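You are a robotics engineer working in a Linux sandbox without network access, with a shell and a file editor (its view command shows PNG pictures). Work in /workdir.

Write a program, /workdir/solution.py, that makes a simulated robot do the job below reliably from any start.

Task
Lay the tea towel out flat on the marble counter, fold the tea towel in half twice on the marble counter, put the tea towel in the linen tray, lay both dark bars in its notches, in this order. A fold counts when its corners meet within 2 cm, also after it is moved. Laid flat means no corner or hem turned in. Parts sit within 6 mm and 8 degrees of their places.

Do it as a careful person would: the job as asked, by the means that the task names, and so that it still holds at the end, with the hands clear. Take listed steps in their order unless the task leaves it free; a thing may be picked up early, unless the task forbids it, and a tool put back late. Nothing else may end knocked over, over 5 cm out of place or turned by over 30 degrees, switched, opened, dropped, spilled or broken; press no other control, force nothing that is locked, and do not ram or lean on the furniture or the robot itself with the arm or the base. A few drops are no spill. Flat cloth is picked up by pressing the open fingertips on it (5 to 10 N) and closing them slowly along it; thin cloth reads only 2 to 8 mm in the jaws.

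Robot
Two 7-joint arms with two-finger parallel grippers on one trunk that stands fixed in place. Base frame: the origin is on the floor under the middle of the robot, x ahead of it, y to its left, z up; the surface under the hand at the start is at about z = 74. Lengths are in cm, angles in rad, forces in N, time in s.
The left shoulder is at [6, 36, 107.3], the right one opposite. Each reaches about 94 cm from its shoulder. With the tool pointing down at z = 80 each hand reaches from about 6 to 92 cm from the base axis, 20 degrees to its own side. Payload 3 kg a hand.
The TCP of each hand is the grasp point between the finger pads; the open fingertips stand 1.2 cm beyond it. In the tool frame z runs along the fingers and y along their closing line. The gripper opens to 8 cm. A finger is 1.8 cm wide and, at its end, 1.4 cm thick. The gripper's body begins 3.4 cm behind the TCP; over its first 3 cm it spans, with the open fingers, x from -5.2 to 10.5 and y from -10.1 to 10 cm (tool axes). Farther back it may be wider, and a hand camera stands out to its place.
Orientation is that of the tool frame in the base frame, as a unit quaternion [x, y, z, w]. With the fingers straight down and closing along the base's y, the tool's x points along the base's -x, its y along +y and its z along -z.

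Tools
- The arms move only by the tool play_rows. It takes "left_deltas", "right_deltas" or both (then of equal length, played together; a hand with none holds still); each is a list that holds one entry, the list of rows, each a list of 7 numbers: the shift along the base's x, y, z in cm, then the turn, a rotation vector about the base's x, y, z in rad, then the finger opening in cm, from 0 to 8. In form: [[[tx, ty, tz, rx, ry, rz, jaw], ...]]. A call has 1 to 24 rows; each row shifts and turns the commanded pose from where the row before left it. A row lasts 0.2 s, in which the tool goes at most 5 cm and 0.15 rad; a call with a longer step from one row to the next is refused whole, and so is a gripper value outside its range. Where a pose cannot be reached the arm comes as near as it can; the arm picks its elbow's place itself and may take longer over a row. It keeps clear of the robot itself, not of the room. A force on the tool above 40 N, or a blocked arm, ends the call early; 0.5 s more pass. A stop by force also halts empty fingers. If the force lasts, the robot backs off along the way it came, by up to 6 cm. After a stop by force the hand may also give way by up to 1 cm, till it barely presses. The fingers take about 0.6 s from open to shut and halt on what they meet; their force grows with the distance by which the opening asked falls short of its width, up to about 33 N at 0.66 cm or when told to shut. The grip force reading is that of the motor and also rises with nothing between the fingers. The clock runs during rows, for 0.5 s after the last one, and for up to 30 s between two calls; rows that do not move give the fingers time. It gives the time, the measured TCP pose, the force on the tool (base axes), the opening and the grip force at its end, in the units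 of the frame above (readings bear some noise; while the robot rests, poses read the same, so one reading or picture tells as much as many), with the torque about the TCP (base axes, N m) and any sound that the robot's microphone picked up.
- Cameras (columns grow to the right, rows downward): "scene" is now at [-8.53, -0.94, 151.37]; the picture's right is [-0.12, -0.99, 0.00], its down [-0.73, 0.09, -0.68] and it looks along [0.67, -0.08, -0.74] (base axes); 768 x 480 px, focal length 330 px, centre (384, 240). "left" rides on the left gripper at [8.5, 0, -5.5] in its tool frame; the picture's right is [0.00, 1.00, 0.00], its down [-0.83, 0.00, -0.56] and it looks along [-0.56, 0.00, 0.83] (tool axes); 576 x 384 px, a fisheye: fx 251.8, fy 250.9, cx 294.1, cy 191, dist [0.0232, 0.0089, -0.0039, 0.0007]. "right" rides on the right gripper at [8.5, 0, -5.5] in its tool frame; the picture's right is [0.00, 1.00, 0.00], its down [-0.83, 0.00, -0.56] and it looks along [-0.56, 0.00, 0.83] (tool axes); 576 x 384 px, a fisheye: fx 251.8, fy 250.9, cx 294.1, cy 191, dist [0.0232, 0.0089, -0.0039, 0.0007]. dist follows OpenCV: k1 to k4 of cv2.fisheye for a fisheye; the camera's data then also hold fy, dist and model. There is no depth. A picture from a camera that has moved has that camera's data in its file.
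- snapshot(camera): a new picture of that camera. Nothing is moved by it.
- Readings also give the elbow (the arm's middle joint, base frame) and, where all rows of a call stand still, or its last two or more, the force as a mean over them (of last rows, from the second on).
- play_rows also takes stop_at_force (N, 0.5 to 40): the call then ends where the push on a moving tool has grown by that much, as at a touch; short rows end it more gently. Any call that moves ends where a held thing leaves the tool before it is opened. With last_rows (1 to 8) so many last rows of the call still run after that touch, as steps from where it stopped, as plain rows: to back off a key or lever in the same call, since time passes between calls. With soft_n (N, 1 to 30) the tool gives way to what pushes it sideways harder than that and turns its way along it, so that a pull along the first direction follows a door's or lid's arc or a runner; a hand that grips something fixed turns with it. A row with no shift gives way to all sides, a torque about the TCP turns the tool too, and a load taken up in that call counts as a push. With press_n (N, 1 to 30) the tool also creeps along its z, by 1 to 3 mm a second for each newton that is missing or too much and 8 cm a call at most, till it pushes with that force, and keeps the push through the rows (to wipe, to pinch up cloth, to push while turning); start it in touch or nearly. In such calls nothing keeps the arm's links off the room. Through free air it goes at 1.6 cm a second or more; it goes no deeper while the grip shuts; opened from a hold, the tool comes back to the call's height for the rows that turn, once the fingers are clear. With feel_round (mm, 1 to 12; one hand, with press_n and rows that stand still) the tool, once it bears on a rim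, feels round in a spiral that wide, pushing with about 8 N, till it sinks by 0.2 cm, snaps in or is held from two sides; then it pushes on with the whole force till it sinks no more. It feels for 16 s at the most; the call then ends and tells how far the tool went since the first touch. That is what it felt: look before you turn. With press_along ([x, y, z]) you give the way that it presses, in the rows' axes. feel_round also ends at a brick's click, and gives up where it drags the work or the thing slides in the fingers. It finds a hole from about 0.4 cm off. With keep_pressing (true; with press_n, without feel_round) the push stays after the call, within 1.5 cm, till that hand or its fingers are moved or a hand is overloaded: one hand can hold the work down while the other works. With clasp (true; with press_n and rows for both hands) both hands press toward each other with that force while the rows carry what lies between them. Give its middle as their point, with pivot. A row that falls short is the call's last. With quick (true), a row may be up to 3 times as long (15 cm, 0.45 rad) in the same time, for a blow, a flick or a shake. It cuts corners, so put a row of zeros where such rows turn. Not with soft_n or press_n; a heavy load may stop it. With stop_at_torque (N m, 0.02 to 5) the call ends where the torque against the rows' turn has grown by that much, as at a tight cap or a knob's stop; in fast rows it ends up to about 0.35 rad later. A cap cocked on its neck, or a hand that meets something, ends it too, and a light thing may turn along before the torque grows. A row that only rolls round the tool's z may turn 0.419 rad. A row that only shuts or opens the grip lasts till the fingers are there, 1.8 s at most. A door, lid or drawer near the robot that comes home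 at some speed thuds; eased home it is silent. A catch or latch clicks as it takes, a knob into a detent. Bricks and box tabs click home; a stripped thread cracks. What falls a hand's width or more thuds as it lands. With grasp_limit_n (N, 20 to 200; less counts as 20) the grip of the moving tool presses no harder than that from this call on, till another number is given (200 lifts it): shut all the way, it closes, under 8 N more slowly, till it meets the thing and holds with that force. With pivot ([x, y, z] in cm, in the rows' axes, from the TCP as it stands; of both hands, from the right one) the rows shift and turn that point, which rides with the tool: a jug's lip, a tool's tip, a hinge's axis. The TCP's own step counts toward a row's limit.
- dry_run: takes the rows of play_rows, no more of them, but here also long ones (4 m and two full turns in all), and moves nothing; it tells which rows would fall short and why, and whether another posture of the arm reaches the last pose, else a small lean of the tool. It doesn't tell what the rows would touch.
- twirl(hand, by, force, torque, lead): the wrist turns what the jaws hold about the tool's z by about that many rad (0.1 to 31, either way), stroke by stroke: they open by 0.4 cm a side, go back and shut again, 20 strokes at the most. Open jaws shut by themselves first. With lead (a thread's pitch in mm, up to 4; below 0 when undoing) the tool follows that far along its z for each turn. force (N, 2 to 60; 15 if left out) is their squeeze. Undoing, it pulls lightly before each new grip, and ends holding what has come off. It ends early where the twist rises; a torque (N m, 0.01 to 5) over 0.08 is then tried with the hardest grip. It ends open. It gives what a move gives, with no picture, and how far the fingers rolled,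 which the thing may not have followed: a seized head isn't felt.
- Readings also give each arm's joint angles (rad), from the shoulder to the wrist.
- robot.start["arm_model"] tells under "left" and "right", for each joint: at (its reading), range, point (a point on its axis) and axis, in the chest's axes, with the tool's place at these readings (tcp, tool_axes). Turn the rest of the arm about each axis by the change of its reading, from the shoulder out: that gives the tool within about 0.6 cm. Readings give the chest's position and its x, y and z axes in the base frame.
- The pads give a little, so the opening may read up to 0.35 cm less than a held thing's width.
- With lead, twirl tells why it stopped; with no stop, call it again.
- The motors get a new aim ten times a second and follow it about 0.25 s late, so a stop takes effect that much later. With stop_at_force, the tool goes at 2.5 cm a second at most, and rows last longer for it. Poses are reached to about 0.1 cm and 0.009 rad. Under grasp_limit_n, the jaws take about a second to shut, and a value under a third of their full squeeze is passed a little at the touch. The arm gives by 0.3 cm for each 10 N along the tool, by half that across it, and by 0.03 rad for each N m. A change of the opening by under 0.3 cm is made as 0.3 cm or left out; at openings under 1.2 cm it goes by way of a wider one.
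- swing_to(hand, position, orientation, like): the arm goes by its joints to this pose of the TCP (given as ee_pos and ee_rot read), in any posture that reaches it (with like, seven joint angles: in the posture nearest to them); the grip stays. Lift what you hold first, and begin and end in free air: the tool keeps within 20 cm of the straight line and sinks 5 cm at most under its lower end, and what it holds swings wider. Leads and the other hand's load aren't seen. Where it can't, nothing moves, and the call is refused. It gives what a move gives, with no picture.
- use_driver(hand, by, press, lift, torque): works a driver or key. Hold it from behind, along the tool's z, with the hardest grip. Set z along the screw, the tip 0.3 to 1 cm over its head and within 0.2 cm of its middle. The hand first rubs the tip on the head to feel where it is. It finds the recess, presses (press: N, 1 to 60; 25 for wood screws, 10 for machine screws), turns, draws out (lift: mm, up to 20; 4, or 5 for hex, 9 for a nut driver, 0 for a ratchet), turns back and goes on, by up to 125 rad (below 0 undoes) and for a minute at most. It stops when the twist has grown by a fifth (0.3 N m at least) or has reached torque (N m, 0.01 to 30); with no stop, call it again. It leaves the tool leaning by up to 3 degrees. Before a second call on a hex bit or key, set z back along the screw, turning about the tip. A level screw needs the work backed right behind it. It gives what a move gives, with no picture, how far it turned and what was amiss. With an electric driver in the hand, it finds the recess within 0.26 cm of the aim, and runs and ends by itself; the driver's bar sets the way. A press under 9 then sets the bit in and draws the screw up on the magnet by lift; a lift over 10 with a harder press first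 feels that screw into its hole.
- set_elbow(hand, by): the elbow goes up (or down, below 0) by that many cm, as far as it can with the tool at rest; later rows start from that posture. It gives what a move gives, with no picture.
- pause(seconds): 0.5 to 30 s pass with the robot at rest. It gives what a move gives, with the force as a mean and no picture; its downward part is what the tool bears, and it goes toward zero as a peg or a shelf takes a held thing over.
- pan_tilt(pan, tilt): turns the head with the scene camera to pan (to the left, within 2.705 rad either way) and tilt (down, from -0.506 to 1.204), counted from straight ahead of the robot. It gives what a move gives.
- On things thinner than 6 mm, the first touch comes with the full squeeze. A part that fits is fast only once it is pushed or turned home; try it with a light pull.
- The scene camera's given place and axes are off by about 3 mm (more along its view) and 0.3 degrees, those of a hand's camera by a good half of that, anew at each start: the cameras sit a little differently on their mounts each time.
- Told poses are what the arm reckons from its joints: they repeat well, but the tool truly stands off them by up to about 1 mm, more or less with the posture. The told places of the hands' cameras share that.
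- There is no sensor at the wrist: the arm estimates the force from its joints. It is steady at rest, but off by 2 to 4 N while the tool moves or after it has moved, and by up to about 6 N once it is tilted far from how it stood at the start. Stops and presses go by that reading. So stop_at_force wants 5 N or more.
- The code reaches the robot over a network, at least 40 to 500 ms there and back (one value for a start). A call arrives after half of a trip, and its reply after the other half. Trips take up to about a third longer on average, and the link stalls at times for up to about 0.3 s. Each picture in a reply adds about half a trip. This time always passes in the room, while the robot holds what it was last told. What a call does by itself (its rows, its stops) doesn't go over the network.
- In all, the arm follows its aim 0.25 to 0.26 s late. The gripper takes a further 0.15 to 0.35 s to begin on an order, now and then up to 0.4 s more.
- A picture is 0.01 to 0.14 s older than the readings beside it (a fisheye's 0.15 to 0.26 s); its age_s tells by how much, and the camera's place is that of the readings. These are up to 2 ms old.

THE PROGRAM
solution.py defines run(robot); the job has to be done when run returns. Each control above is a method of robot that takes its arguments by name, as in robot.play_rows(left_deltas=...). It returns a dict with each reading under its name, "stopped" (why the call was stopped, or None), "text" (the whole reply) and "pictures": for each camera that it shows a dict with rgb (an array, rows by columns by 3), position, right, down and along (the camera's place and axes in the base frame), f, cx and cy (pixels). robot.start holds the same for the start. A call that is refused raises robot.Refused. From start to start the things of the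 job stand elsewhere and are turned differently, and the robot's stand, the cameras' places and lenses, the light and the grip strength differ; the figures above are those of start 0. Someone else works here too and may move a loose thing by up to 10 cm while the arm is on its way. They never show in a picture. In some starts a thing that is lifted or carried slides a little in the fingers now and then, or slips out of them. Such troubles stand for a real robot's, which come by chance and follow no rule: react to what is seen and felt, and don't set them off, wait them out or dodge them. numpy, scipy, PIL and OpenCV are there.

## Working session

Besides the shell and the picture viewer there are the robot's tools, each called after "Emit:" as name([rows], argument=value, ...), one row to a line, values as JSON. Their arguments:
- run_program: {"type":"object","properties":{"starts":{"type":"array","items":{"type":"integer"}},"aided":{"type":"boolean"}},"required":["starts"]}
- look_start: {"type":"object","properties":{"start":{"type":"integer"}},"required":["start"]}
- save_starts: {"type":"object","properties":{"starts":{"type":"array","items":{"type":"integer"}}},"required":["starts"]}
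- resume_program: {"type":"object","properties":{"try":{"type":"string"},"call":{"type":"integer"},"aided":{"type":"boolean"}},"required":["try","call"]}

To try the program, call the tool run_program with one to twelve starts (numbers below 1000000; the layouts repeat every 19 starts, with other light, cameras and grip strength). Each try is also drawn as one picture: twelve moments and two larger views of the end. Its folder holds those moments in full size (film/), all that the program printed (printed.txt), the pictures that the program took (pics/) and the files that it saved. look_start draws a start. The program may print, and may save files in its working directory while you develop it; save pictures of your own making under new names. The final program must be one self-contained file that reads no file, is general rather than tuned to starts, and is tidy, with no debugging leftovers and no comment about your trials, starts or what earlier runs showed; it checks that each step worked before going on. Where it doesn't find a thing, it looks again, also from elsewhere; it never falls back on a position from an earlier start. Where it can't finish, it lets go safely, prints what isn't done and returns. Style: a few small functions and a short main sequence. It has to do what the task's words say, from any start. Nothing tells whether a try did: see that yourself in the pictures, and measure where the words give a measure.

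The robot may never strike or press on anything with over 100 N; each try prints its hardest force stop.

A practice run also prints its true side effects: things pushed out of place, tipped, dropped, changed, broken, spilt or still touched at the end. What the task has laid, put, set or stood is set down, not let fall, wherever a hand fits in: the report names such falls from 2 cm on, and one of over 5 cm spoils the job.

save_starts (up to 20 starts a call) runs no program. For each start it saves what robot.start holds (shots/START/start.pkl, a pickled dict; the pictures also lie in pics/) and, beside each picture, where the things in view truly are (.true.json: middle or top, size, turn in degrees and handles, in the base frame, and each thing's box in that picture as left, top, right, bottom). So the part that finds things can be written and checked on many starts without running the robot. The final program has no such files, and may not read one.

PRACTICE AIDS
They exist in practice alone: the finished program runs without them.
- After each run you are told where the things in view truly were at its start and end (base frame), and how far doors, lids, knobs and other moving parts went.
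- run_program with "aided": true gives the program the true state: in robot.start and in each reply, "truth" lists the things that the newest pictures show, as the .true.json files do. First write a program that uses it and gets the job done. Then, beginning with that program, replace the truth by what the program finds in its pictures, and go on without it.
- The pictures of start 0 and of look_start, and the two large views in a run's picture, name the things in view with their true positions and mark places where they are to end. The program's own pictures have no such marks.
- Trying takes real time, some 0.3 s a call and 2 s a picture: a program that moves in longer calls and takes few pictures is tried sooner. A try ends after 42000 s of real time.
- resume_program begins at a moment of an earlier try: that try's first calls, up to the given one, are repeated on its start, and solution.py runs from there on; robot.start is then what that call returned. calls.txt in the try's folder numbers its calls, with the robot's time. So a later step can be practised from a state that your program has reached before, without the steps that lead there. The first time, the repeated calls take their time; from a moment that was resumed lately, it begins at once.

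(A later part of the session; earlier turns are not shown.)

```bash
cd /workdir; cat src/p5_fold.py src/p6_bars.py; cat dev/spy.py dev/f6.py
```

```text
# ---------------------------------------------------------------- folding

def fold_once(arms, site, sheet):
    """Lift the towel by the middles of its short hems and lay it down doubled, with the open edge to the robot.

    Its hems come up over the counter's edge, which keeps their corners from turning under.
    """
    edges = {}
    for hand, side in zip(HANDS, (1, -1)):
        at, behind = sheet.at([side * (LONG / 2 - 2.5)] * 2, [0, 4])
        edges[hand] = Edge(at, -side * left_of(unit(behind - at)), np.zeros(2))
    arms.jaw.update(left=4.8, right=4.8)
    arms.move(**{hand: [over(hand, edge, 92)] for hand, edge in edges.items()})
    arms.pinch(4.8, **edges)
    left, right = arms.at("left"), arms.at("right")
    span, edge, x = np.linalg.norm(left - right), site.front, fold_line(site)
    arms.move(step=3, **abreast(site.lane, span, ((left[0] + right[0]) / 2, 94), (edge - 4, 94)))
    arms.rest(1)
    arms.move(step=2.5, **abreast(site.lane, span, (edge - 4, 89.5), (edge + 3, 89.5), (x - 11, 87, -10), (x - 6, 81, -25),
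                                  (x - 3.5, 77.9, -25), (x, 77.8, -25)))
    arms.release(6, *HANDS)


def fold_line(site):
    """The x at which the first fold is laid down."""
    return max(site.front, NEAREST) + 21


def slant(sheet):
    """Whether the far hem lies to the left (1) or to the right (-1) of the near one."""
    near_left, near_right, far_right, far_left = sheet_corners(sheet)
    return 1 if np.linalg.norm(near_right - far_left) > np.linalg.norm(near_left - far_right) else -1


def see_strip(arms, site):
    arms.move(right=[parked(site, "right")])
    cloth = view(arms, site, "left", (fold_line(site) - 7, site.lane), 103, TOP + 0.4)
    return check_size(in_order(outline(cloth), way(0)), LONG + 0.3, SHORT / 2, (1.6, 0.8))


def fold_end(arms, strip, side):
    """Fold the strip's left (1) or right (-1) end on to the other and pat it down, if the pinch catches both layers."""
    across = left_of(unit(strip[1] - strip[0]))
    start, end = [near + 8.5 * unit(far - near) for near, far in (strip[[0, 3]], strip[[1, 2]])][::side]
    along = unit(end - start)
    at = lambda point, onward, z: pose(point + onward * along, z, heading(across))
    arms.pinch(5.3, left=Edge(start, across, along, 3.5))
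    depth = (arms.at("left")[:2] - start) @ along
    arms.move(step=2.5, left=[at(start, depth + 3, 80)])
    if not 0.27 < arms.opening("left") < 0.95:
        arms.move(step=2, left=[at(start, depth, 76.6)])
        arms.release(7, "left")
        return False
    arms.move(step=2.5, left=[at(start, depth + 9, 87), at(start, depth + 20, 91), at(end, -depth - 11, 87),
                              at(end, -depth - 4, 81), at(end, -0.35 - depth, 76.6)])
    arms.release(7, "left")
    corners = at(end - 6.5 * across, -2, TOUCH)
    arms.stroke(6, 0, left=(corners, corners))
    return True


def fold_again(arms, site, side):
    """Fold the strip, from the given side if its layers can be caught there, and tell from which side it was."""
    for side in (side, -side, side):
        if fold_end(arms, see_strip(arms, site), side):
            return side
    raise Trouble("the pinch catches one layer only")


# ---------------------------------------------------------------- into the tray

def see_tray(arms, site, looks=0):
    """The tray's pose and the picture that shows it, from other places after many looks."""
    arms.jaw["right"] = 8
    for x, y in np.roll([(11, -86), (11, -78), (11, -94), (20, -86)], -max(looks - 4, 0), 0):
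        arms.move(right=[pose((site.front + x, site.left + y), 106, 0)])
        pic = arms.look("right")
        for tray in find_boxes(pic, site, TRAY_BOX):
            return tray, pic
    raise Trouble("the tray does not show")


def slide_to_edge(arms, site, side):
    """Slide the folded towel till its four corners stand out over the counter's front edge; give their y."""
    goal, inward = np.array([site.front - OVERHANG, site.lane - 9]), way(52 * side)
    at = (fold_line(site) - 9, site.lane - 13 * side)
    for _ in range(4):
        corner, _, opposite, _ = pack_outline(view(arms, site, "left", at, 99, TOP + 0.9), inward, side, site.front + 1)
        inward = unit(opposite - corner)
        if abs(corner[0] - goal[0]) < 0.5 and abs(heading(inward)) < 8:
            return corner[1]
        turn = heading(inward) / 2
        arms.stroke(8, 8, left=(pose(corner + 12 * inward, TOUCH, turn), pose(goal + 12 * way(0), TOUCH, -turn)))
        at, inward = goal + (14, 0), way(0)
    raise Trouble("the towel does not slide to the edge")


def scoop_pose(site, y, back, down, width, farthest):
    """The pose with the lower fingertip so far back and down from the counter's edge, and the upper one over its top.

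    The hand lies as flat as the trunk lets it when that fingertip is farthest back.
    """
    lean = np.clip(3.5 * (site.front - farthest - 18), 25, 65)
    fingers, upward = way(lean - 90), way(lean)
    tip = np.array([site.front - back, TOP - min(down, max(width * upward[1] - 2.1, 0.3))])
    x, z = tip - 1.2 * fingers + width / 2 * upward
    return pose((x, y), z, 90, lean)


def take_corners(arms, site, y):
    """Scoop the overhanging corners up with the lower finger, grip them by their faces and lift the towel."""
    scoop = np.array([(1.2, 4.4, 8), (1.3, 3.4, 7), (1.6, 2.3, 6), (1.9, 1.3, 5), (1.9, 0.5, 4),
                      (1.2, 0.3, 3.4), (0.6, 0.2, 2.8), (0.6, 0, 2), (0.6, -0.1, 1.4)])
    entry, path = scoop_pose(site, y, 4.5, 4.4, 8, 4.5), [scoop_pose(site, y, *row, 1.9) for row in scoop]
    spot = lambda x, z, lean: pose((site.front + x, y), z, 90, lean)
    arms.jaw["right"] = 8
    arms.move(left=[parked(site, "left")] * 2, right=[spot(8, 94, 0), raised(entry, 82)])
    arms.move(step=2, right=[entry, path[0]])
    arms.play({"right": np.c_[np.diff(path, axis=0)[:, :3], np.zeros((8, 3)), scoop[1:, 2]]})
    arms.grip(0, "right")
    if arms.opening("right") < 0.34:
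        arms.grip(4, "right")
        arms.move(step=2, right=[raised(entry, 82)])
        raise Trouble("the grip missed the corners")
    arms.move(step=2.5, right=[spot(0, 81, path[0][4] - 10), spot(5, 93, 20), spot(14, 104, 0)])


def lay_in_tray(arms, tray, side):
    """Lay the towel down along its diagonal, so that the held corners end in a near corner of the tray."""
    toward = tray.angle - 38 * side
    at = lambda distance, z, lean=0: pose(tray.at + (distance - 14.5) * way(toward), z, toward + 90, lean)
    arms.move(step=3, right=[at(30, 105.5)])
    arms.rest(1)
    arms.move(step=2, right=[at(29, 102), at(26, 99.5), at(17, 93), at(10, 85), at(6.5, 82, 15)])
    arms.feel(10, right=[at(3.8, 79.4, 20)])
    arms.release(4, "right")


def check_stowed(arms, site, side):
    """Make sure that the towel lies neatly folded in the tray."""
    tray, _ = see_tray(arms, site)
    cloth = view(arms, site, "right", tray.at - (2, 0), 100, TOP + 1.7)
    quad = pack_outline(cloth, way(tray.angle - 38 * side), side)
    if np.linalg.norm(quad.mean(0) - tray.at) > 3.5 or fit_pack(cloth, quad).flaw > 0.35:
        raise Trouble("the towel does not lie neatly in the tray")


def stow_towel(arms, site):
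    """Spread the towel, fold it twice and put it in the tray, starting over where a step goes wrong."""
    for _ in arms.attempts(TRIES):
        try:
            sheet = spread(arms, site)
            fold_once(arms, site, sheet)
            side = fold_again(arms, site, slant(sheet))
            y = slide_to_edge(arms, site, side)
            tray, _ = see_tray(arms, site)
            take_corners(arms, site, y)
            lay_in_tray(arms, tray, side)
            return check_stowed(arms, site, side)
        except Trouble as trouble:
            print("Starting over with the towel:", trouble)
            put_down(arms, site)
    raise Trouble("the towel is not folded and in the tray, and no bar is laid")


# ---------------------------------------------------------------- the bars

def over_bar(bar, z):
    return pose(bar.at, z, bar.angle)


def take_bar(arms, bar, bottom):
    """Look at a bar again from close by, grip it by its middle and lift it; give where it lay."""
    arms.jaw["right"] = 3.1
    if bottom == TOP:
        arms.move(right=[pose(bar.at + 4 * way(bar.angle - 90), 88, bar.angle - 90)])
        bar = fit_box(arms.look("right"), bar_box(bottom), bar)
        if not bar:
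            raise Trouble("the bar is no longer where it was")
    spot = over_bar(bar, bottom + GRIP_HEIGHT)
    arms.move(right=[raised(spot, 86), raised(spot, max(79.5, spot[2] + 3))])
    if arms.feel(10, right=[spot]) and arms.at("right")[2] > spot[2] + 0.6:
        raise Trouble("something is in the fingers' way")
    arms.grip(0, "right")
    if abs(arms.opening("right") - BAR[1]) > 0.4:
        raise Trouble("the grip missed the bar")
    arms.move(step=2.5, right=[raised(spot, spot[2] + 6)])
    return bar


def seat_bar(arms, line):
    """Lower the held bar into a pair of notches, feeling for them where it comes down on the rim."""
    seated, clear = NOTCH_FLOOR + GRIP_HEIGHT, RIM + GRIP_HEIGHT + 1.2
    wiggle = [[*way(line.angle + 90) * 0.15 * x, 0, 0, 0, 0.02 * turn, 0]
              for x, turn in ((1, 0), (-2, 0), (1, 0), (0, 1), (0, -1), (0, -1), (0, 1))]
    for miss in (0, 0.35, -0.35, 0.7, -0.7, 0):
        spot = over_bar(line._replace(at=line.at + miss * way(line.angle - 90)), clear)
        height = max(clear, arms.at("right")[2])
        arms.move(step=3, right=[arms.here("right", height), raised(spot, height), spot])
        if not arms.feel(6, right=[raised(spot, seated - 0.8)]):
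            break
        if arms.at("right")[2] > seated + 0.35:
            arms.press(5, right=wiggle)
        if arms.at("right")[2] < seated + 0.35:
            return
    raise Trouble("the bar does not find the notches")


def move_bar(arms, bar, bottom, line):
    """Bring a bar into a pair of notches, or else set it back down."""
    try:
        bar = take_bar(arms, bar, bottom)
        seat_bar(arms, line)
    except Trouble as trouble:
        print("Laying a bar again:", trouble)
        if arms.holds("right"):
            with suppress(Trouble):
                arms.move(step=3, right=[arms.here("right", 82), over_bar(bar, 82)])
                arms.feel(6, right=[over_bar(bar, bottom + GRIP_HEIGHT - 0.5)])
    arms.release(3.1, "right")


def fetch_bar(arms, site, pic, tray, line):
    """Bring a bar that lies in no notch toward the given ones: one that fell into the tray, or the nearest loose one."""
    filled = [notches for notches in notch_lines(tray) if bar_lies_in(pic, notches)]
    for bar in find_boxes(pic, site, bar_box(NOTCH_FLOOR)):
        if outside(bar.at, tray, TRAY) < 0 and all(np.linalg.norm(bar.at - notches.at) > 3 for notches in filled):
            return move_bar(arms, bar, NOTCH_FLOOR - 0.3, line)
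    loose = [bar for bar in find_boxes(pic, site, bar_box(TOP)) if outside(bar.at, tray, TRAY) > 0
             and all(abs((bar.at - notches.at) @ way(tray.angle)) > 5 for notches in filled)]
    if not loose:
        raise Trouble("a bar does not show")
    bar, *others = sorted(loose, key=lambda bar: bar.at[0])
    if outside(bar.at, tray, TRAY) < 3.9 or any(outside(bar.at, other, BAR) < 3 for other in others):
        return arms.stroke(5, 0, right=[pose(bar.at + (0, y), TOUCH + BAR[1], bar.angle) for y in (0, 19)])
    return move_bar(arms, bar, TOP, line)


def sits_well(arms, line):
    """Look at a bar in its notches from close by, and shift it if it is off their middle."""
    arms.move(right=[pose(line.at + 3 * way(line.angle - 90), 90, line.angle - 90)])
    shift = bar_shift(arms.look("right"), line)
    if abs(shift) > 1.3:
        shift *= 0.65  # one end has sunk into the tray, which makes the shift look larger
    if abs(shift) > 0.45:
        move_bar(arms, line._replace(at=line.at + shift * way(line.angle)), NOTCH_FLOOR, line)
    return abs(shift) <= 0.45


def lay_bars(arms, site):
    """Lay a bar in each pair of notches, looking after each one."""
    for done in range(ROUNDS):
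        tray, pic = see_tray(arms, site, done)
        empty = [line for line in notch_lines(tray) if not bar_lies_in(pic, line)]
        try:
            if empty:
                fetch_bar(arms, site, pic, tray, empty[0])
            elif all(sits_well(arms, line) for line in notch_lines(tray)):
                return
        except Trouble as trouble:
            print("Looking at the bars again:", trouble)
    raise Trouble("the bars are not both in their notches")


def run(robot):
    arms = Arms(robot)
    try:
        site = survey(arms)
        stow_towel(arms, site)
        lay_bars(arms, site)
        print("The towel lies folded in the tray, under both bars.")
    except Trouble as trouble:
        print("Not done:", trouble)
        with suppress(Trouble):
            arms.release(4, *HANDS)


# ---- dev wrapper
import builtins, os, sys, traceback, json
START = int(os.getcwd().split("start")[-1]) if "start" in os.getcwd() else 0
def log(*a):
    with open("log.txt", "a") as f: builtins.print(*a, file=f)
def print(*a):
    log("**", *a)
R = lambda v, n=1: str(np.round(np.asarray(v, float), n).tolist()).replace(", ", ",")
class Spy:
    def __init__(s, robot): s.r = robot; s.start = robot.start; s.Refused = robot.Refused; s.n = 0; s.seen = {}; s.truth = robot.start.get("truth")
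    def __getattr__(s, name):
        def f(**k):
            r = getattr(s.r, name)(**k); s.n += 1
            who = ">".join(fr.name for fr in traceback.extract_stack()[:-1] if fr.filename == f.__code__.co_filename and fr.name not in ("run", "_run", "play", "trial", "stow_towel", "g", "pinch_corners", "<listcomp>", "<dictcomp>", "<module>"))
            line = f"{s.n} [{r.get('t', 0):.0f}] {who}"
            if name == "snapshot": line += " " + k["camera"]
            else:
                for h in HANDS:
                    if h + "_deltas" in k: line += f" {h[0].upper()}{R(r[h + '_ee_pos'])} F{np.round(r[h + '_force']).astype(int).tolist()} o{r[h + '_opening']}".replace(", ", ",")
                if r.get("stopped"): line += " STOP " + r["stopped"][:70]
            s.truth = r.get("truth") or s.truth
            new = {}
            for t in r.get("truth") or []:
                if t["name"] == "tea towel": new["T"] = f"{t['own_corners']} {t['lies_open']} {t['top_z']}".replace(", ", ",")
                if t["name"] == "linen tray" and "centre" in t: new["Y"] = R(t["centre"] + [t["yaw"]])
                if t["name"] == "dark bar": new["B"] = (new.get("B", "") + " " + R(t["centre"] + [t["yaw"], t["tilt"]])).strip()
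            for key, v in new.items():
                if v != s.seen.get(key): line += f"\n      {key} " + v
                s.seen[key] = v
            log(line)
            return r
        return f
_find = find_corners
def find_corners(cloth, limit=0.2):
    cs = _find(cloth, 0.14)
    log("   corners", [(np.round(c.at, 1).tolist(), round(heading(c.long)), round(heading(c.short)), round(float(c.misfit), 3)) for c in cs[:6]])
    return [c for c in cs if c.misfit < limit]
def spied(name, show, only=lambda caller: True):
    inner = globals()[name]
    def g(*a, **k):
        r = inner(*a, **k)
        if only(sys._getframe(1).f_code.co_name): log("   " + name, show(r, *a))
        return r
    globals()[name] = g
P = lambda p: p and R(np.r_[p.at, p.angle], 2)
spied("in_order", lambda q, *a: f"{R(q)} sides {R(sides(q))}")
spied("find_boxes", lambda r, pic, c, box: f"{box.size} {box.bottom} " + " ".join(map(P, r)))
spied("fit_box", lambda r, *a: P(r), lambda caller: caller != "find_boxes")
spied("bar_shift", lambda r, *a: r and round(r, 2))
spied("lies_on_top", lambda r, *a: r)
spied("survey", lambda r, *a: R(r))
spied("fit_sheet", lambda r, *a: f"U {unevenness(r):.2f} std {r.misfit:.3f} flaw {r.flaw:.2f} tips {R(8.49 - np.linalg.norm(sheet_corners(r) - sheet_corners(r, 6), axis=1))} sides {R(sides(sheet_corners(r)))} quad {R(sheet_corners(r))}")
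_run = globals().get("run")
def run(robot):
    try: (globals().get("trial") or _run)(Spy(robot))
    except Exception:
        log("** " + traceback.format_exc()[-400:].replace("\n", " "))
spied("fit_pack", lambda r, *a: f"std {r.misfit:.3f} flaw {r.flaw:.2f}")
TRIES, ROUNDS = 1, 7
def trial(robot):
    arms = Arms(robot)
    site = survey(arms)
    try: stow_towel(arms, site)
    except Trouble as trouble: print("Not done:", trouble)
```

```bash
cd /workdir; python dev/f2q.py 52; cat dev/f2q.py; cat dev/trayv.py; cat dev/t_pack.py; cat dev/tv.py
```

```text
052_start64  | grip 0.47 0.25 z[78.3, 78.4] 0.25 -> 45.9/45.9 | grip 0.4 0.34 z[74.5, 81.1] 0.34 -> 10.2/10.3 clamp 0.59 8.8/9.3 tray 27.1/27.2 end 27.1/27.2
052_start69  | grip 0.28 0.28 z[79.5, 79.7] 0.28 -> 4.0/4.1 clamp 0.32 3.3/3.6 clamp 4.02 4.1/4.1
052_start71  | grip 0.66 0.64 z[75.9, 76.3] 0.64 -> 1.2/1.5 clamp 0.51 1.2/1.4 tray 1.3/1.5 end 1.3/1.5
052_start73  | grip 0.7 0.67 z[76.6, 76.9] 0.68 -> 1.1/1.2 clamp 0.46 0.9/1.0 tray 1.4/1.5 end 1.4/1.5
052_start74  | grip 0.7 0.7 z[76.5, 78.1] 0.7 -> 1.2/3.0 clamp 0.45 1.0/1.2 tray 1.2/2.2 end 1.2/2.2
052_start76  | grip 0.51 0.32 z[78.9, 79.3] 0.32 -> 1.4/2.0 clamp 0.53 1.1/1.3 tray 1.4/1.7 end 1.4/1.7
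052_start77  | grip 0.3 0.3 z[80.1, 81.9] 0.3 -> 2.2/2.9 clamp 0.59 1.9/2.6 tray 2.1/2.3 end 2.1/2.3
052_start78  | grip 0.68 0.68 z[76.2, 76.4] 0.68 -> 0.4/1.3 clamp 0.54 1.5/1.8 tray 0.9/1.1 end 0.9/1.1
052_start79  | grip 0.48 0.48 z[78.2, 79.1] 0.48 -> 1.2/2.3 clamp 0.42 0.9/1.1 tray 2.0/2.4 end 2.0/2.4
import sys,glob,re,numpy as np
# fold 2: opening at the grip and after the first lift, heights of the two corners there, spread at the end
for d in sorted(sum((glob.glob(f'runs/{int(r):03d}_start*') for r in sys.argv[1:]),[])):
    rows=[]
    if not glob.glob(d+'/log.txt'): continue
    for l in open(d+'/log.txt'):
        if l[0].isdigit(): rows.append([l.strip(),rows[-1][1] if rows else None])
        elif l.startswith('      T'): rows[-1][1]=np.array(eval(l.split()[1]))
    out=''
    for i,(l,T) in enumerate(rows):
        w=l.split()[2]; o=re.findall(r' o(\S+)',l)
        sp=lambda k: max(np.linalg.norm((a-b)[:k]) for a in T for b in T)
        if re.search('fold_(end|again).*pinch>grip',w): out+=' | grip '+o[0]
        if re.search('fold_(end|again)>move',w): out+=' '+o[0]+(' z'+str(np.sort(T[:,2])[2:].tolist()) if 'pinch' in rows[i-1][0] else '')
        if re.search('fold_(end|again)>release>rise',w): out+=' -> %.1f/%.1f'%(sp(2),sp(3))
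        if re.search('pat>rise',w): out+=' pat %.1f/%.1f'%(sp(2),sp(3))
        if re.search('take_corners>grip',w): out+=' clamp '+o[0]+' %.1f/%.1f'%(sp(2),sp(3))
        if re.search('lay_in_tray>release>rise',w): out+=' tray %.1f/%.1f'%(sp(2),sp(3))
        if re.search('check_stowed>view>move',w): out+=' end %.1f/%.1f'%(sp(2),sp(3))
    if out: print(d[5:],out)
import sys;sys.path.insert(0,'/workdir/dev')
from tools import *
# trayv.py cols run[.start]... : the looks at the towel in the tray, with the true corners
ims=[]
for a in sys.argv[2:]:
    r,*s=a.split('.')
    for d in sorted(glob.glob(f'/workdir/runs/{int(r):03d}_start'+(s[0] if s else '*'))):
        st=int(d.split('start')[1])
        for l in open(d+'/log.txt'):
            if 'check_stowed' in l and 'see_cloth>look' in l:
                spec=f'{int(r)}.{st}.{l.split()[0]}'; F,cy=layout(st); c=load(picpath(spec)); k=13
                im=top(c,F+11,F+45,cy-52,cy-24,k,75.7); im=np.clip(im.astype('f')*210/np.percentile(im,90),0,255).astype('u1')
                T=true_corners(spec)
                if T is not None:
                    for p in T: cv2.circle(im,(int((cy-24-p[1])*k),int((F+45-p[0])*k)),2,(255,0,0),-1)
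                    spec+=' %.1f'%max(np.linalg.norm(a-b) for a in T for b in T)
                cv2.putText(im,spec,(4,14),0,.5,(0,200,0),2); ims.append(im)
cv2.imwrite('/workdir/v/a.png',grid(ims,int(sys.argv[1])))
import sys,time,re;sys.path.insert(0,'/workdir/dev')
from tools import *
exec(''.join(open(f).read() for f in sorted(glob.glob('/workdir/src/p[012]*.py'))))
def cases(runs):
    for d in sorted(sum((glob.glob(f'/workdir/keep/{int(r):03d}_start*') for r in runs),[])):
        name=d.split('/')[-1]; r,s=map(int,name.split('_start')); side=None; first=True
        for l in open(f'/workdir/runs/{name}/log.txt'):
            if not l[0].isdigit(): continue
            if re.search('fold_end>pinch>grip',l): y0=eval(re.search(r' L(\[[^]]*\])',l).group(1))[1]
            if re.search('fold_end>release>grip',l): side=1 if eval(re.search(r' L(\[[^]]*\])',l).group(1))[1]<y0 else -1; first=True
            if 'see_cloth>look' in l and ('check_stowed' in l or ('slide_to_edge' in l or 'see_pack' in l) and first):
                first=False; spec=f'{r}.{s}.{l.split()[0]}'; F,cy=layout(s); tray='check_stowed' in l
                pic=balanced(load(picpath(spec)),marble_white(survey_white(spec,l.split()[-1])))
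                yield spec,Cloth(pic,Counter(F,cy+50.5),TOP+(1.7 if tray else 0.9)),way(-38*side if tray else 52*side),side,tray
if __name__=='__main__':
  for spec,cloth,inward,side,tray in cases(sys.argv[1:]):
    T=true_corners(spec); head=f'{spec} {"tray" if tray else "top "} {side:+d} true %.1f/%.1f'%tuple(max(np.linalg.norm((a-b)[:k]) for a in T for b in T) for k in (2,3))
    try: quad=pack_outline(cloth,inward,side)
    except Trouble as e: print(head,e); continue
    sh=fit_pack(cloth,quad); ways=np.array([unit(quad[0] - quad[1]), unit(quad[0] - quad[3])]); c=sh.at(22.5,17.5)
    mat=[least_squares(lambda s: sh.at(*s)-x,g).x for x,g in zip(quad,[(22.5,17.5),(0,17.5),(0,0),(22.5,0)])]
    print(head,'std %.3f flaw %.2f'%(sh.misfit,sh.flaw),'sides',sides(quad).round(1),'mat',np.round(mat,1).tolist(),'\n      true',((T[np.argsort(-T[:,2]),:2]-c)@ways.T).round(1).tolist())
import sys;sys.path.insert(0,'/workdir/dev')
from tools import *
# tv.py cols scale spec...  : plan views of the towel's place
ims=[]
for spec in sys.argv[3:]:
    s=int(spec.split('.')[1]); F,cy=layout(s); c=load(picpath(spec)); lane=np.clip(cy+16.5,8,21)
    im=top(c,F-7,F+43,lane-32,lane+32,float(sys.argv[2])); im=np.clip(im.astype('f')*200/np.percentile(im,80),0,255).astype('u1')
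    cv2.putText(im,spec,(4,14),0,.5,(0,200,0),2); ims.append(im)
cv2.imwrite('/workdir/v/a.png',grid(ims,int(sys.argv[1])))
```

```bash
cd /workdir; ls runs/052_start73; ls runs/052_start73/pics | head -40; cat runs/052_start73/log.txt | tail -70 | cut -c1-220
```

```text
calls.txt
film
film.png
log.txt
pics
printed.txt
solution.py
000_left.json
000_left.png
000_right.json
000_right.png
000_scene.json
000_scene.png
001_scene.json
001_scene.png
004_left.json
004_left.png
005_right.json
005_right.png
009_left.json
009_left.png
010_right.json
010_right.png
014_left.json
014_left.png
018_left.json
018_left.png
031_right.json
031_right.png
050_right.json
050_right.png
052_right.json
052_right.png
073_left.json
073_left.png
090_left.json
090_left.png
109_left.json
109_left.png
118_left.json
118_left.png
120_right.json
120_right.png
136_right.json
136_right.png
138_right.json
138_right.png
64 [158] fold_once>release>rise>move L[66.2,33.0,88.0] F[2,-1,0] o6.0 R[66.2,-7.0,87.9] F[0,-1,0] o5.99
65 [161] fold_again>see_strip>move R[55.1,-31.0,104.0] F[0,1,0] o5.99
66 [164] fold_again>see_strip>view>move L[59.2,12.9,103.0] F[0,-1,0] o1.46
67 [0] fold_again>see_strip>view>see_cloth>look left
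   in_order [[49.6,35.4],[49.7,-9.8],[67.1,-9.8],[66.8,35.4]] sides [45.2,17.4,45.2,17.1]
68 [168] fold_again>fold_end>pinch>touch_down>move L[58.2,-9.1,80.4] F[1,-2,1] o5.26
69 [170] fold_again>fold_end>pinch>touch_down>feel L[58.2,-9.2,76.2] F[0,-2,0] o5.26
70 [173] fold_again>fold_end>pinch>press L[58.3,-7.4,75.4] F[-1,-5,8] o1.24
      T [[49.8,35.8,74.3],[51.0,-9.5,74.1],[51.4,-10.1,74.2],[50.2,35.0,74.1]] 0.49 75.5
71 [179] fold_again>fold_end>pinch>grip L[58.3,-7.2,75.4] F[-1,-2,11] o0.7
      T [[49.8,35.8,74.3],[51.1,-9.5,74.1],[51.5,-10.1,74.2],[50.2,35.0,74.1]] 0.49 75.6
72 [180] fold_again>fold_end>move L[58.0,-4.1,79.5] F[2,0,0] o0.67
      T [[49.8,35.8,74.3],[52.9,-8.2,76.9],[53.4,-8.6,76.6],[50.2,35.0,74.1]] 0.47 79.9
73 [185] fold_again>fold_end>move L[58.2,32.4,76.6] F[0,-3,0] o0.68
      T [[49.8,35.9,74.3],[51.8,30.8,78.7],[52.4,28.4,76.2],[50.2,35.1,74.1]] 0.26 78.7
74 [187] fold_again>fold_end>release>grip L[58.2,32.5,76.6] F[2,-2,-1] o7.0
      T [[49.8,35.9,74.4],[50.2,35.6,75.1],[50.9,35.6,74.9],[50.2,35.1,74.1]] 0.26 76.0
75 [189] fold_again>fold_end>release>rise>move L[58.1,32.5,88.0] F[1,0,0] o7.0
76 [190] fold_again>fold_end>stroke>move L[51.7,33.4,88.0] F[1,-2,-2] o0.0
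77 [192] fold_again>fold_end>stroke>touch_down>move L[51.6,33.4,80.5] F[0,-3,0] o0.0
78 [194] fold_again>fold_end>stroke>touch_down>feel L[51.7,33.4,76.2] F[1,-3,-1] o0.0
      T [[49.8,35.9,74.4],[50.1,35.7,74.7],[50.8,35.6,74.7],[50.2,35.1,74.1]] 0.26 75.9
79 [196] fold_again>fold_end>stroke>press L[51.7,33.3,75.7] F[-1,-2,6] o0.0
      T [[49.9,35.9,74.2],[50.1,35.6,74.3],[50.9,35.6,74.4],[50.2,35.1,74.1]] 0.26 75.9
80 [198] fold_again>fold_end>stroke>rise>move L[51.6,33.4,87.8] F[1,-1,-2] o0.0
      T [[49.8,35.9,74.4],[50.2,35.7,75.0],[50.9,35.6,74.9],[50.2,35.1,74.1]] 0.26 76.0
81 [199] slide_to_edge>view>move L[57.2,25.9,99.0] F[0,0,-1] o1.5
82 [0] slide_to_edge>view>see_cloth>look left
   in_order [[49.6,35.7],[49.7,12.9],[67.1,13.2],[67.0,35.3]] sides [22.7,17.4,22.1,17.4]
83 [201] slide_to_edge>stroke>move L[57.1,26.2,88.0] F[1,-3,-1] o8.0
84 [203] slide_to_edge>stroke>touch_down>move L[56.9,26.2,80.4] F[0,-3,0] o8.0
85 [205] slide_to_edge>stroke>touch_down>feel L[57.1,26.2,76.2] F[-2,-2,-1] o8.0
86 [211] slide_to_edge>stroke>press L[55.2,14.6,75.6] F[0,3,8] o7.99
      T [[44.4,20.1,74.4],[44.9,20.0,74.9],[45.5,20.2,74.9],[45.1,19.5,74.1]] 0.26 76.0
87 [215] slide_to_edge>stroke>press L[53.5,4.2,75.6] F[1,1,12] o8.0
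      T [[41.5,4.6,73.3],[41.8,4.7,74.1],[42.3,5.1,74.1],[42.5,4.3,72.9]] 0.26 76.0
88 [217] slide_to_edge>stroke>rise>move L[53.2,4.1,87.6] F[0,1,0] o8.0
89 [219] slide_to_edge>view>move L[55.3,4.0,99.0] F[1,-3,-1] o1.51
90 [0] slide_to_edge>view>see_cloth>look left
   in_order [[41.3,3.9],[59.2,-9.9],[69.6,4.2],[52.1,17.6]] sides [22.6,17.5,22.0,17.5]
91 [221] see_tray>move R[56.2,-39.0,106.0] F[-1,1,1] o7.99
92 [0] see_tray>look right
   find_boxes (28.0, 22.8) 74.0 [73.57,-42.44,0.44]
93 [226] take_corners>move L[55.3,39.0,104.0] F[0,-3,0] o1.51 R[41.4,3.8,82.0] F[0,-1,3] o7.99
94 [228] take_corners>move R[44.7,3.9,73.7] F[-2,1,2] o7.99
95 [231] take_corners R[43.9,3.9,75.3] F[1,0,2] o1.37
      T [[41.7,4.6,76.0],[42.2,4.7,76.4],[42.5,5.1,76.2],[42.5,4.4,75.4]] 0.26 76.4
96 [233] take_corners>grip R[43.9,3.9,75.2] F[1,0,5] o0.46
      T [[41.8,4.6,76.1],[42.1,4.7,76.1],[42.5,5.1,76.0],[42.7,4.4,75.6]] 0.26 76.1
97 [237] take_corners>move R[59.1,3.8,104.0] F[-1,0,0] o0.44
      T [[59.1,4.4,106.2],[59.2,4.5,105.9],[59.3,4.9,105.5],[59.0,4.2,105.3]] 0.07 106.2
98 [242] lay_in_tray>move R[85.8,-32.8,105.6] F[0,-1,-1] o0.44
      T [[84.9,-32.3,107.7],[85.0,-32.1,107.5],[84.9,-31.7,107.1],[85.1,-32.5,106.9]] 0.07 107.7
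99 [244] lay_in_tray>rest
      T [[84.9,-32.3,107.7],[85.0,-32.2,107.5],[84.9,-31.8,107.1],[85.1,-32.5,106.9]] 0.07 107.7
100 [248] lay_in_tray>move R[67.4,-47.5,82.0] F[0,0,1] o0.44
      T [[66.4,-47.3,84.2],[66.5,-47.2,83.9],[66.4,-46.7,83.6],[66.7,-47.5,83.3]] 0.21 84.2
101 [251] lay_in_tray>feel R[65.2,-49.0,79.4] F[0,1,1] o0.46
      T [[64.1,-49.0,81.5],[64.2,-48.8,81.3],[64.1,-48.3,81.0],[64.4,-49.1,80.6]] 0.24 81.5
102 [253] lay_in_tray>release>grip R[65.2,-49.1,79.4] F[0,2,0] o4.06
      T [[63.0,-48.9,79.6],[63.2,-48.7,79.3],[63.2,-48.5,79.1],[63.2,-49.2,78.7]] 0.24 79.6
103 [255] lay_in_tray>release>rise>move R[65.2,-49.2,87.9] F[-1,0,0] o4.06
      T [[60.8,-51.3,75.5],[61.4,-50.7,75.9],[61.6,-50.1,75.7],[61.2,-51.3,74.9]] 0.25 77.3
104 [259] check_stowed>see_tray>move R[56.2,-39.1,106.0] F[-1,0,0] o8.0
105 [0] check_stowed>see_tray>look right
   find_boxes (28.0, 22.8) 74.0 [73.55,-42.39,0.48]
106 [261] check_stowed>view>move R[71.6,-42.4,100.0] F[0,0,1] o1.52
107 [0] check_stowed>view>see_cloth>look right
   in_order [[60.7,-52.3],[83.8,-51.9],[82.4,-33.5],[62.2,-34.5]] sides [23.1,18.5,20.2,17.9]
   fit_pack std 0.059 flaw 0.18
```

```bash
cd /workdir; for s in 69 77 76 64; do echo == $s; grep -A1 -E "fold_end|in_order" runs/052_start$s/log.txt | grep -v "^--" | grep -E "T \[|pinch>grip|fold_end>move|release>grip|stroke>rise" | sed -n 1,30p | cut -c1-150; done
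```

```text
== 69
      T [[45.1,40.7,75.2],[47.5,-4.0,74.3],[47.5,-5.0,74.1],[45.0,40.2,74.1]] 0.5 75.8
71 [160] fold_again>fold_end>pinch>grip L[53.6,-2.2,75.4] F[3,0,10] o0.28
      T [[45.0,40.5,75.2],[47.9,-4.2,75.1],[48.0,-4.8,75.2],[45.0,40.1,74.1]] 0.49 76.4
72 [162] fold_again>fold_end>move L[53.2,0.9,79.4] F[2,1,-2] o0.28
      T [[45.0,40.5,75.2],[47.9,-1.3,79.5],[47.8,-1.9,79.7],[45.0,40.1,74.1]] 0.47 80.3
73 [166] fold_again>fold_end>move L[53.4,37.2,76.7] F[1,1,-1] o0.28
      T [[44.9,40.6,75.3],[47.8,39.3,76.7],[47.1,39.0,77.0],[44.9,40.2,74.1]] 0.26 77.2
74 [168] fold_again>fold_end>release>grip L[53.4,37.3,76.6] F[2,1,-1] o6.96
      T [[44.9,40.6,75.3],[47.5,39.8,76.1],[48.7,38.5,74.8],[44.9,40.2,74.1]] 0.26 76.6
      T [[44.9,40.6,75.3],[47.4,40.0,75.8],[48.7,39.2,74.8],[44.9,40.2,74.1]] 0.26 76.6
      T [[45.0,40.6,75.3],[46.9,40.1,74.8],[48.7,39.2,74.8],[45.0,40.2,74.1]] 0.26 76.6
      T [[44.9,40.8,74.5],[46.9,40.1,74.3],[48.7,39.2,74.5],[45.0,40.2,74.1]] 0.26 76.6
80 [178] fold_again>fold_end>stroke>rise>move L[46.8,38.3,87.8] F[3,0,-2] o0.0
      T [[44.9,40.8,75.0],[47.1,40.1,75.4],[48.5,39.3,74.7],[45.0,40.2,74.1]] 0.26 76.6
== 77
      T [[42.5,40.3,74.3],[44.9,-4.4,77.4],[45.5,-4.4,76.7],[42.6,39.8,74.1]] 0.5 77.7
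84 [197] fold_again>fold_end>pinch>grip L[50.7,-2.5,75.4] F[1,1,10] o0.3
      T [[42.4,40.3,74.3],[45.4,-4.3,77.7],[45.7,-4.1,76.6],[42.6,39.7,74.1]] 0.49 78.0
85 [198] fold_again>fold_end>move L[50.4,0.6,79.5] F[0,0,-1] o0.3
      T [[42.4,40.3,74.3],[45.1,-0.5,81.9],[44.8,-0.6,80.1],[42.6,39.7,74.1]] 0.47 82.1
86 [203] fold_again>fold_end>move L[50.6,36.8,76.7] F[0,0,1] o0.3
      T [[42.4,40.5,74.2],[45.8,38.5,79.2],[45.4,35.1,78.0],[42.6,39.9,74.1]] 0.26 79.3
87 [205] fold_again>fold_end>release>grip L[50.5,36.9,76.6] F[0,0,0] o6.96
      T [[42.4,40.5,74.3],[43.4,40.8,75.4],[44.0,39.0,76.3],[42.5,39.9,74.1]] 0.26 76.3
      T [[42.4,40.5,74.3],[43.3,40.8,75.5],[44.0,39.0,76.2],[42.5,39.9,74.1]] 0.26 76.2
      T [[42.4,40.5,74.3],[43.0,40.8,75.0],[44.3,39.3,74.5],[42.5,39.9,74.1]] 0.26 75.8
      T [[42.4,40.5,74.3],[42.9,40.8,74.5],[44.2,39.3,74.4],[42.5,39.9,74.1]] 0.26 75.8
93 [216] fold_again>fold_end>stroke>rise>move L[44.0,37.9,87.9] F[0,-1,1] o0.0
      T [[42.4,40.5,74.3],[43.1,40.8,75.3],[44.0,39.5,75.4],[42.5,39.9,74.1]] 0.26 75.8
== 76
      T [[50.0,31.1,74.1],[51.8,-14.2,74.2],[52.2,-14.9,74.1],[50.5,30.3,74.1]] 0.49 76.2
71 [161] fold_again>fold_end>pinch>grip L[58.6,-11.9,75.4] F[0,0,10] o0.51
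      T [[50.0,31.1,74.1],[52.4,-14.3,74.1],[52.9,-14.8,74.1],[50.5,30.3,74.1]] 0.48 76.4
72 [163] fold_again>fold_end>move L[58.2,-8.7,79.3] F[0,-1,-1] o0.32
      T [[50.0,31.1,74.1],[52.8,-11.8,79.3],[53.6,-12.4,78.9],[50.5,30.3,74.1]] 0.46 80.4
73 [167] fold_again>fold_end>move L[58.3,27.6,76.6] F[-2,0,-1] o0.32
      T [[49.9,31.4,74.2],[53.5,29.5,78.7],[53.6,24.4,77.9],[50.3,30.6,74.1]] 0.25 78.7
74 [169] fold_again>fold_end>release>grip L[58.4,27.6,76.5] F[-2,0,0] o6.99
      T [[49.8,31.4,74.2],[50.8,31.7,75.4],[51.1,30.9,75.8],[50.3,30.6,74.1]] 0.25 76.3
      T [[49.8,31.4,74.2],[50.7,31.7,75.5],[51.1,30.9,75.7],[50.3,30.6,74.1]] 0.25 76.0
      T [[49.8,31.4,74.3],[50.5,31.7,75.0],[51.0,31.0,75.0],[50.3,30.6,74.1]] 0.25 76.0
      T [[49.9,31.4,74.2],[50.5,31.7,74.5],[51.1,31.0,74.4],[50.4,30.6,74.1]] 0.25 75.9
80 [178] fold_again>fold_end>stroke>rise>move L[51.9,28.5,87.7] F[1,-2,-2] o0.0
      T [[49.9,31.5,74.3],[50.6,31.7,75.1],[51.0,31.0,75.1],[50.4,30.6,74.1]] 0.25 75.9
== 64
      T [[42.8,31.1,74.1],[43.7,-14.2,74.4],[43.6,-15.0,74.1],[43.4,30.3,74.1]] 0.5 75.8
71 [181] fold_again>fold_end>pinch>grip L[51.1,-12.2,75.4] F[0,0,12] o0.47
      T [[42.8,31.1,74.1],[44.8,-14.1,74.7],[44.9,-14.8,74.2],[43.4,30.3,74.1]] 0.49 75.9
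72 [182] fold_again>fold_end>move L[50.9,-9.0,79.4] F[-1,-1,0] o0.25
      T [[42.8,31.1,74.1],[44.9,-12.2,78.3],[44.8,-12.7,78.4],[43.4,30.3,74.1]] 0.48 79.6
73 [184] fold_again>fold_end>move L[50.9,-12.3,76.6] F[0,0,0] o0.25
      T [[42.8,31.0,74.1],[44.4,-14.4,74.4],[44.2,-14.9,74.2],[43.4,30.2,74.1]] 0.5 76.8
74 [185] fold_again>fold_end>release>grip L[50.9,-12.2,76.6] F[0,0,0] o7.01
      T [[42.8,31.0,74.1],[43.3,-14.4,74.4],[43.2,-14.9,74.2],[43.4,30.2,74.1]] 0.51 75.6
      T [[43.8,31.2,74.1],[43.2,-14.2,74.4],[43.1,-14.7,74.2],[44.0,30.3,74.1]] 0.49 75.7
82 [201] fold_again>fold_end>pinch>grip L[51.0,27.9,75.4] F[-1,0,10] o0.4
      T [[45.6,30.7,76.1],[43.2,-14.2,74.4],[43.1,-14.7,74.2],[44.9,30.5,74.2]] 0.49 77.0
83 [202] fold_again>fold_end>move L[50.8,24.9,79.6] F[0,0,-1] o0.34
      T [[44.5,25.1,81.1],[43.2,-14.2,74.4],[43.1,-14.7,74.2],[47.1,28.4,74.5]] 0.46 81.1
84 [207] fold_again>fold_end>move L[51.0,-12.0,76.6] F[1,0,1] o0.34
      T [[45.0,-15.0,77.5],[42.9,-14.5,74.4],[42.8,-14.9,74.3],[48.4,-6.3,74.5]] 0.25 78.4
85 [209] fold_again>fold_end>release>grip L[51.0,-12.0,76.6] F[1,0,0] o6.94
      T [[43.8,-15.6,76.0],[42.8,-14.5,74.4],[42.8,-14.9,74.3],[48.5,-6.6,74.5]] 0.26 77.6
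      T [[43.5,-15.8,75.0],[42.5,-14.5,74.3],[42.8,-14.9,74.3],[48.5,-6.6,74.5]] 0.26 77.6
      T [[43.5,-15.8,74.5],[42.5,-14.5,74.1],[42.8,-15.0,74.1],[48.5,-6.6,74.5]] 0.26 77.6
91 [220] fold_again>fold_end>stroke>rise>move L[44.4,-13.0,87.7] F[0,-2,-1] o0.0
      T [[43.6,-15.8,75.3],[42.5,-14.5,74.2],[42.8,-15.0,74.1],[48.5,-6.6,74.5]] 0.26 77.6
```

```bash
cd /workdir; for s in 69 77 71 73 74 76 78 79 64; do echo == $s; awk '/fold_once>release>grip/{f=1} f{print} /fold_end>pinch>grip/{if(f)exit}' runs/052_start$s/log.txt | grep -E "T \[|in_order|pinch>press" | cut -c1-150; done
```

```text
== 69
      T [[45.1,40.9,75.2],[45.8,-4.0,74.3],[45.4,-5.0,74.3],[45.0,40.4,74.1]] 0.51 75.2
   in_order [[44.9,40.2],[44.9,-5.1],[62.2,-4.5],[61.8,40.2]] sides [45.3,17.3,44.7,16.9]
70 [159] fold_again>fold_end>pinch>press L[53.6,-2.3,75.4] F[0,-1,10] o1.16
      T [[45.1,40.7,75.2],[47.5,-4.0,74.3],[47.5,-5.0,74.1],[45.0,40.2,74.1]] 0.5 75.8
== 77
      T [[42.6,40.5,74.3],[42.7,-5.0,74.6],[42.8,-5.4,74.1],[42.7,39.9,74.1]] 0.51 75.4
   in_order [[42.0,40.1],[42.0,-5.5],[59.5,-4.7],[59.1,39.6]] sides [45.7,17.5,44.3,17.1]
83 [196] fold_again>fold_end>pinch>press L[50.6,-2.7,75.4] F[0,-1,9] o1.35
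      T [[42.5,40.3,74.3],[44.9,-4.4,77.4],[45.5,-4.4,76.7],[42.6,39.8,74.1]] 0.5 77.7
== 71
      T [[50.4,44.3,74.1],[50.4,-1.1,74.4],[50.5,-1.9,74.7],[50.9,43.2,74.1]] 0.5 75.0
   in_order [[50.0,43.2],[50.4,-1.5],[67.4,-1.5],[66.8,43.1]] sides [44.6,17.0,44.6,16.9]
75 [154] fold_again>fold_end>pinch>press L[59.0,1.0,75.4] F[-1,-3,8] o1.25
      T [[50.3,44.2,74.1],[51.2,-1.2,74.4],[51.3,-1.9,74.3],[50.9,43.2,74.1]] 0.49 75.6
== 73
      T [[49.9,36.2,74.3],[50.2,-9.2,74.2],[50.4,-9.8,74.3],[50.2,35.3,74.1]] 0.51 74.9
   in_order [[49.6,35.4],[49.7,-9.8],[67.1,-9.8],[66.8,35.4]] sides [45.2,17.4,45.2,17.1]
70 [173] fold_again>fold_end>pinch>press L[58.3,-7.4,75.4] F[-1,-5,8] o1.24
      T [[49.8,35.8,74.3],[51.0,-9.5,74.1],[51.4,-10.1,74.2],[50.2,35.0,74.1]] 0.49 75.5
== 74
      T [[44.8,36.5,74.1],[45.2,-8.9,74.7],[45.2,-9.6,74.1],[45.4,35.7,74.1]] 0.51 75.3
   in_order [[44.2,36.2],[44.2,-9.3],[61.7,-9.3],[61.4,35.7]] sides [45.5,17.4,45.0,17.2]
70 [186] fold_again>fold_end>pinch>press L[52.9,-6.9,75.4] F[2,-1,9] o1.25
      T [[44.8,36.4,74.1],[45.9,-8.9,74.5],[45.8,-9.6,74.1],[45.4,35.6,74.1]] 0.5 75.5
== 76
      T [[50.1,31.5,74.1],[50.3,-14.1,74.3],[50.2,-14.8,74.1],[50.6,30.7,74.1]] 0.5 74.9
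   in_order [[49.9,30.7],[49.9,-14.4],[66.9,-14.4],[66.9,30.2]] sides [45.1,17.0,44.6,17.0]
70 [155] fold_again>fold_end>pinch>press L[58.5,-12.0,75.4] F[-1,0,9] o1.27
      T [[50.0,31.1,74.1],[51.8,-14.2,74.2],[52.2,-14.9,74.1],[50.5,30.3,74.1]] 0.49 76.2
== 78
      T [[44.9,35.6,74.1],[45.5,-9.4,75.2],[44.9,-9.4,75.9],[45.0,34.8,74.3]] 0.51 75.9
   in_order [[44.6,35.4],[44.3,-10.3],[61.8,-9.9],[61.8,35.1]] sides [45.7,17.5,45.0,17.2]
113 [261] fold_again>fold_end>pinch>press L[53.3,32.8,75.4] F[-1,6,10] o1.3
      T [[45.6,35.5,74.1],[45.5,-9.4,75.2],[44.9,-9.4,75.9],[45.7,34.7,74.3]] 0.5 75.9
== 79
      T [[44.8,31.2,74.1],[44.9,-13.6,75.0],[45.3,-14.8,74.6],[45.1,30.4,74.1]] 0.51 75.1
   in_order [[44.5,30.9],[44.5,-14.5],[61.7,-14.8],[61.7,30.3]] sides [45.5,17.2,45.1,17.2]
74 [203] fold_again>fold_end>pinch>press L[53.0,-12.1,75.4] F[1,-1,9] o1.38
      T [[44.8,31.1,74.1],[45.9,-13.7,75.2],[46.2,-14.6,74.2],[45.1,30.3,74.1]] 0.5 75.9
== 64
      T [[42.8,31.4,74.1],[43.1,-14.1,74.3],[42.8,-14.8,74.1],[43.4,30.5,74.1]] 0.51 74.9
   in_order [[42.4,31.2],[42.4,-14.5],[59.6,-14.8],[59.7,30.6]] sides [45.6,17.2,45.4,17.2]
70 [175] fold_again>fold_end>pinch>press L[51.0,-12.3,75.4] F[0,-2,11] o1.33
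      T [[42.8,31.1,74.1],[43.7,-14.2,74.4],[43.6,-15.0,74.1],[43.4,30.3,74.1]] 0.5 75.8
```

```bash
cd /workdir; cat dev/stripv.py; python dev/stripv.py 3 9 'see_strip.*look' 52.69 52.77 52.64 52.73 52.76 52.79
```

```text
import sys;sys.path.insert(0,'/workdir/dev')
from tools import *
import re
# stripv.py cols scale run[.start] regex : plan views of looks whose caller matches, with the true corners
ims=[]; k=float(sys.argv[2])
for a in sys.argv[4:]:
    r,*s=a.split('.')
    for d in sorted(glob.glob(f'/workdir/runs/{int(r):03d}_start'+(s[0] if s else '*'))):
        st=int(d.split('start')[1]); prev=''
        for l in open(d+'/log.txt'):
            if l[0].isdigit() and 'see_cloth>look' in l:
                hit=re.search(sys.argv[3],prev+'|'+l); prev=l.strip()
                if not hit: continue
                spec=f'{int(r)}.{st}.{l.split()[0]}'; F,cy=layout(st); c=load(picpath(spec)); lane=np.clip(cy+16.5,8,21)
                im=top(c,F+1,F+29,lane-26,lane+26,k,74.6); im=np.clip(im.astype('f')*210/np.percentile(im,90),0,255).astype('u1')
                T=true_corners(spec)
                if T is not None:
                    for p in T: cv2.circle(im,(int((lane+26-p[1])*k),int((F+29-p[0])*k)),2,(255,0,0),-1)
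                cv2.putText(im,spec,(4,14),0,.5,(0,200,0),2); ims.append(im)
cv2.imwrite('/workdir/v/a.png',grid(ims,int(sys.argv[1])))
```

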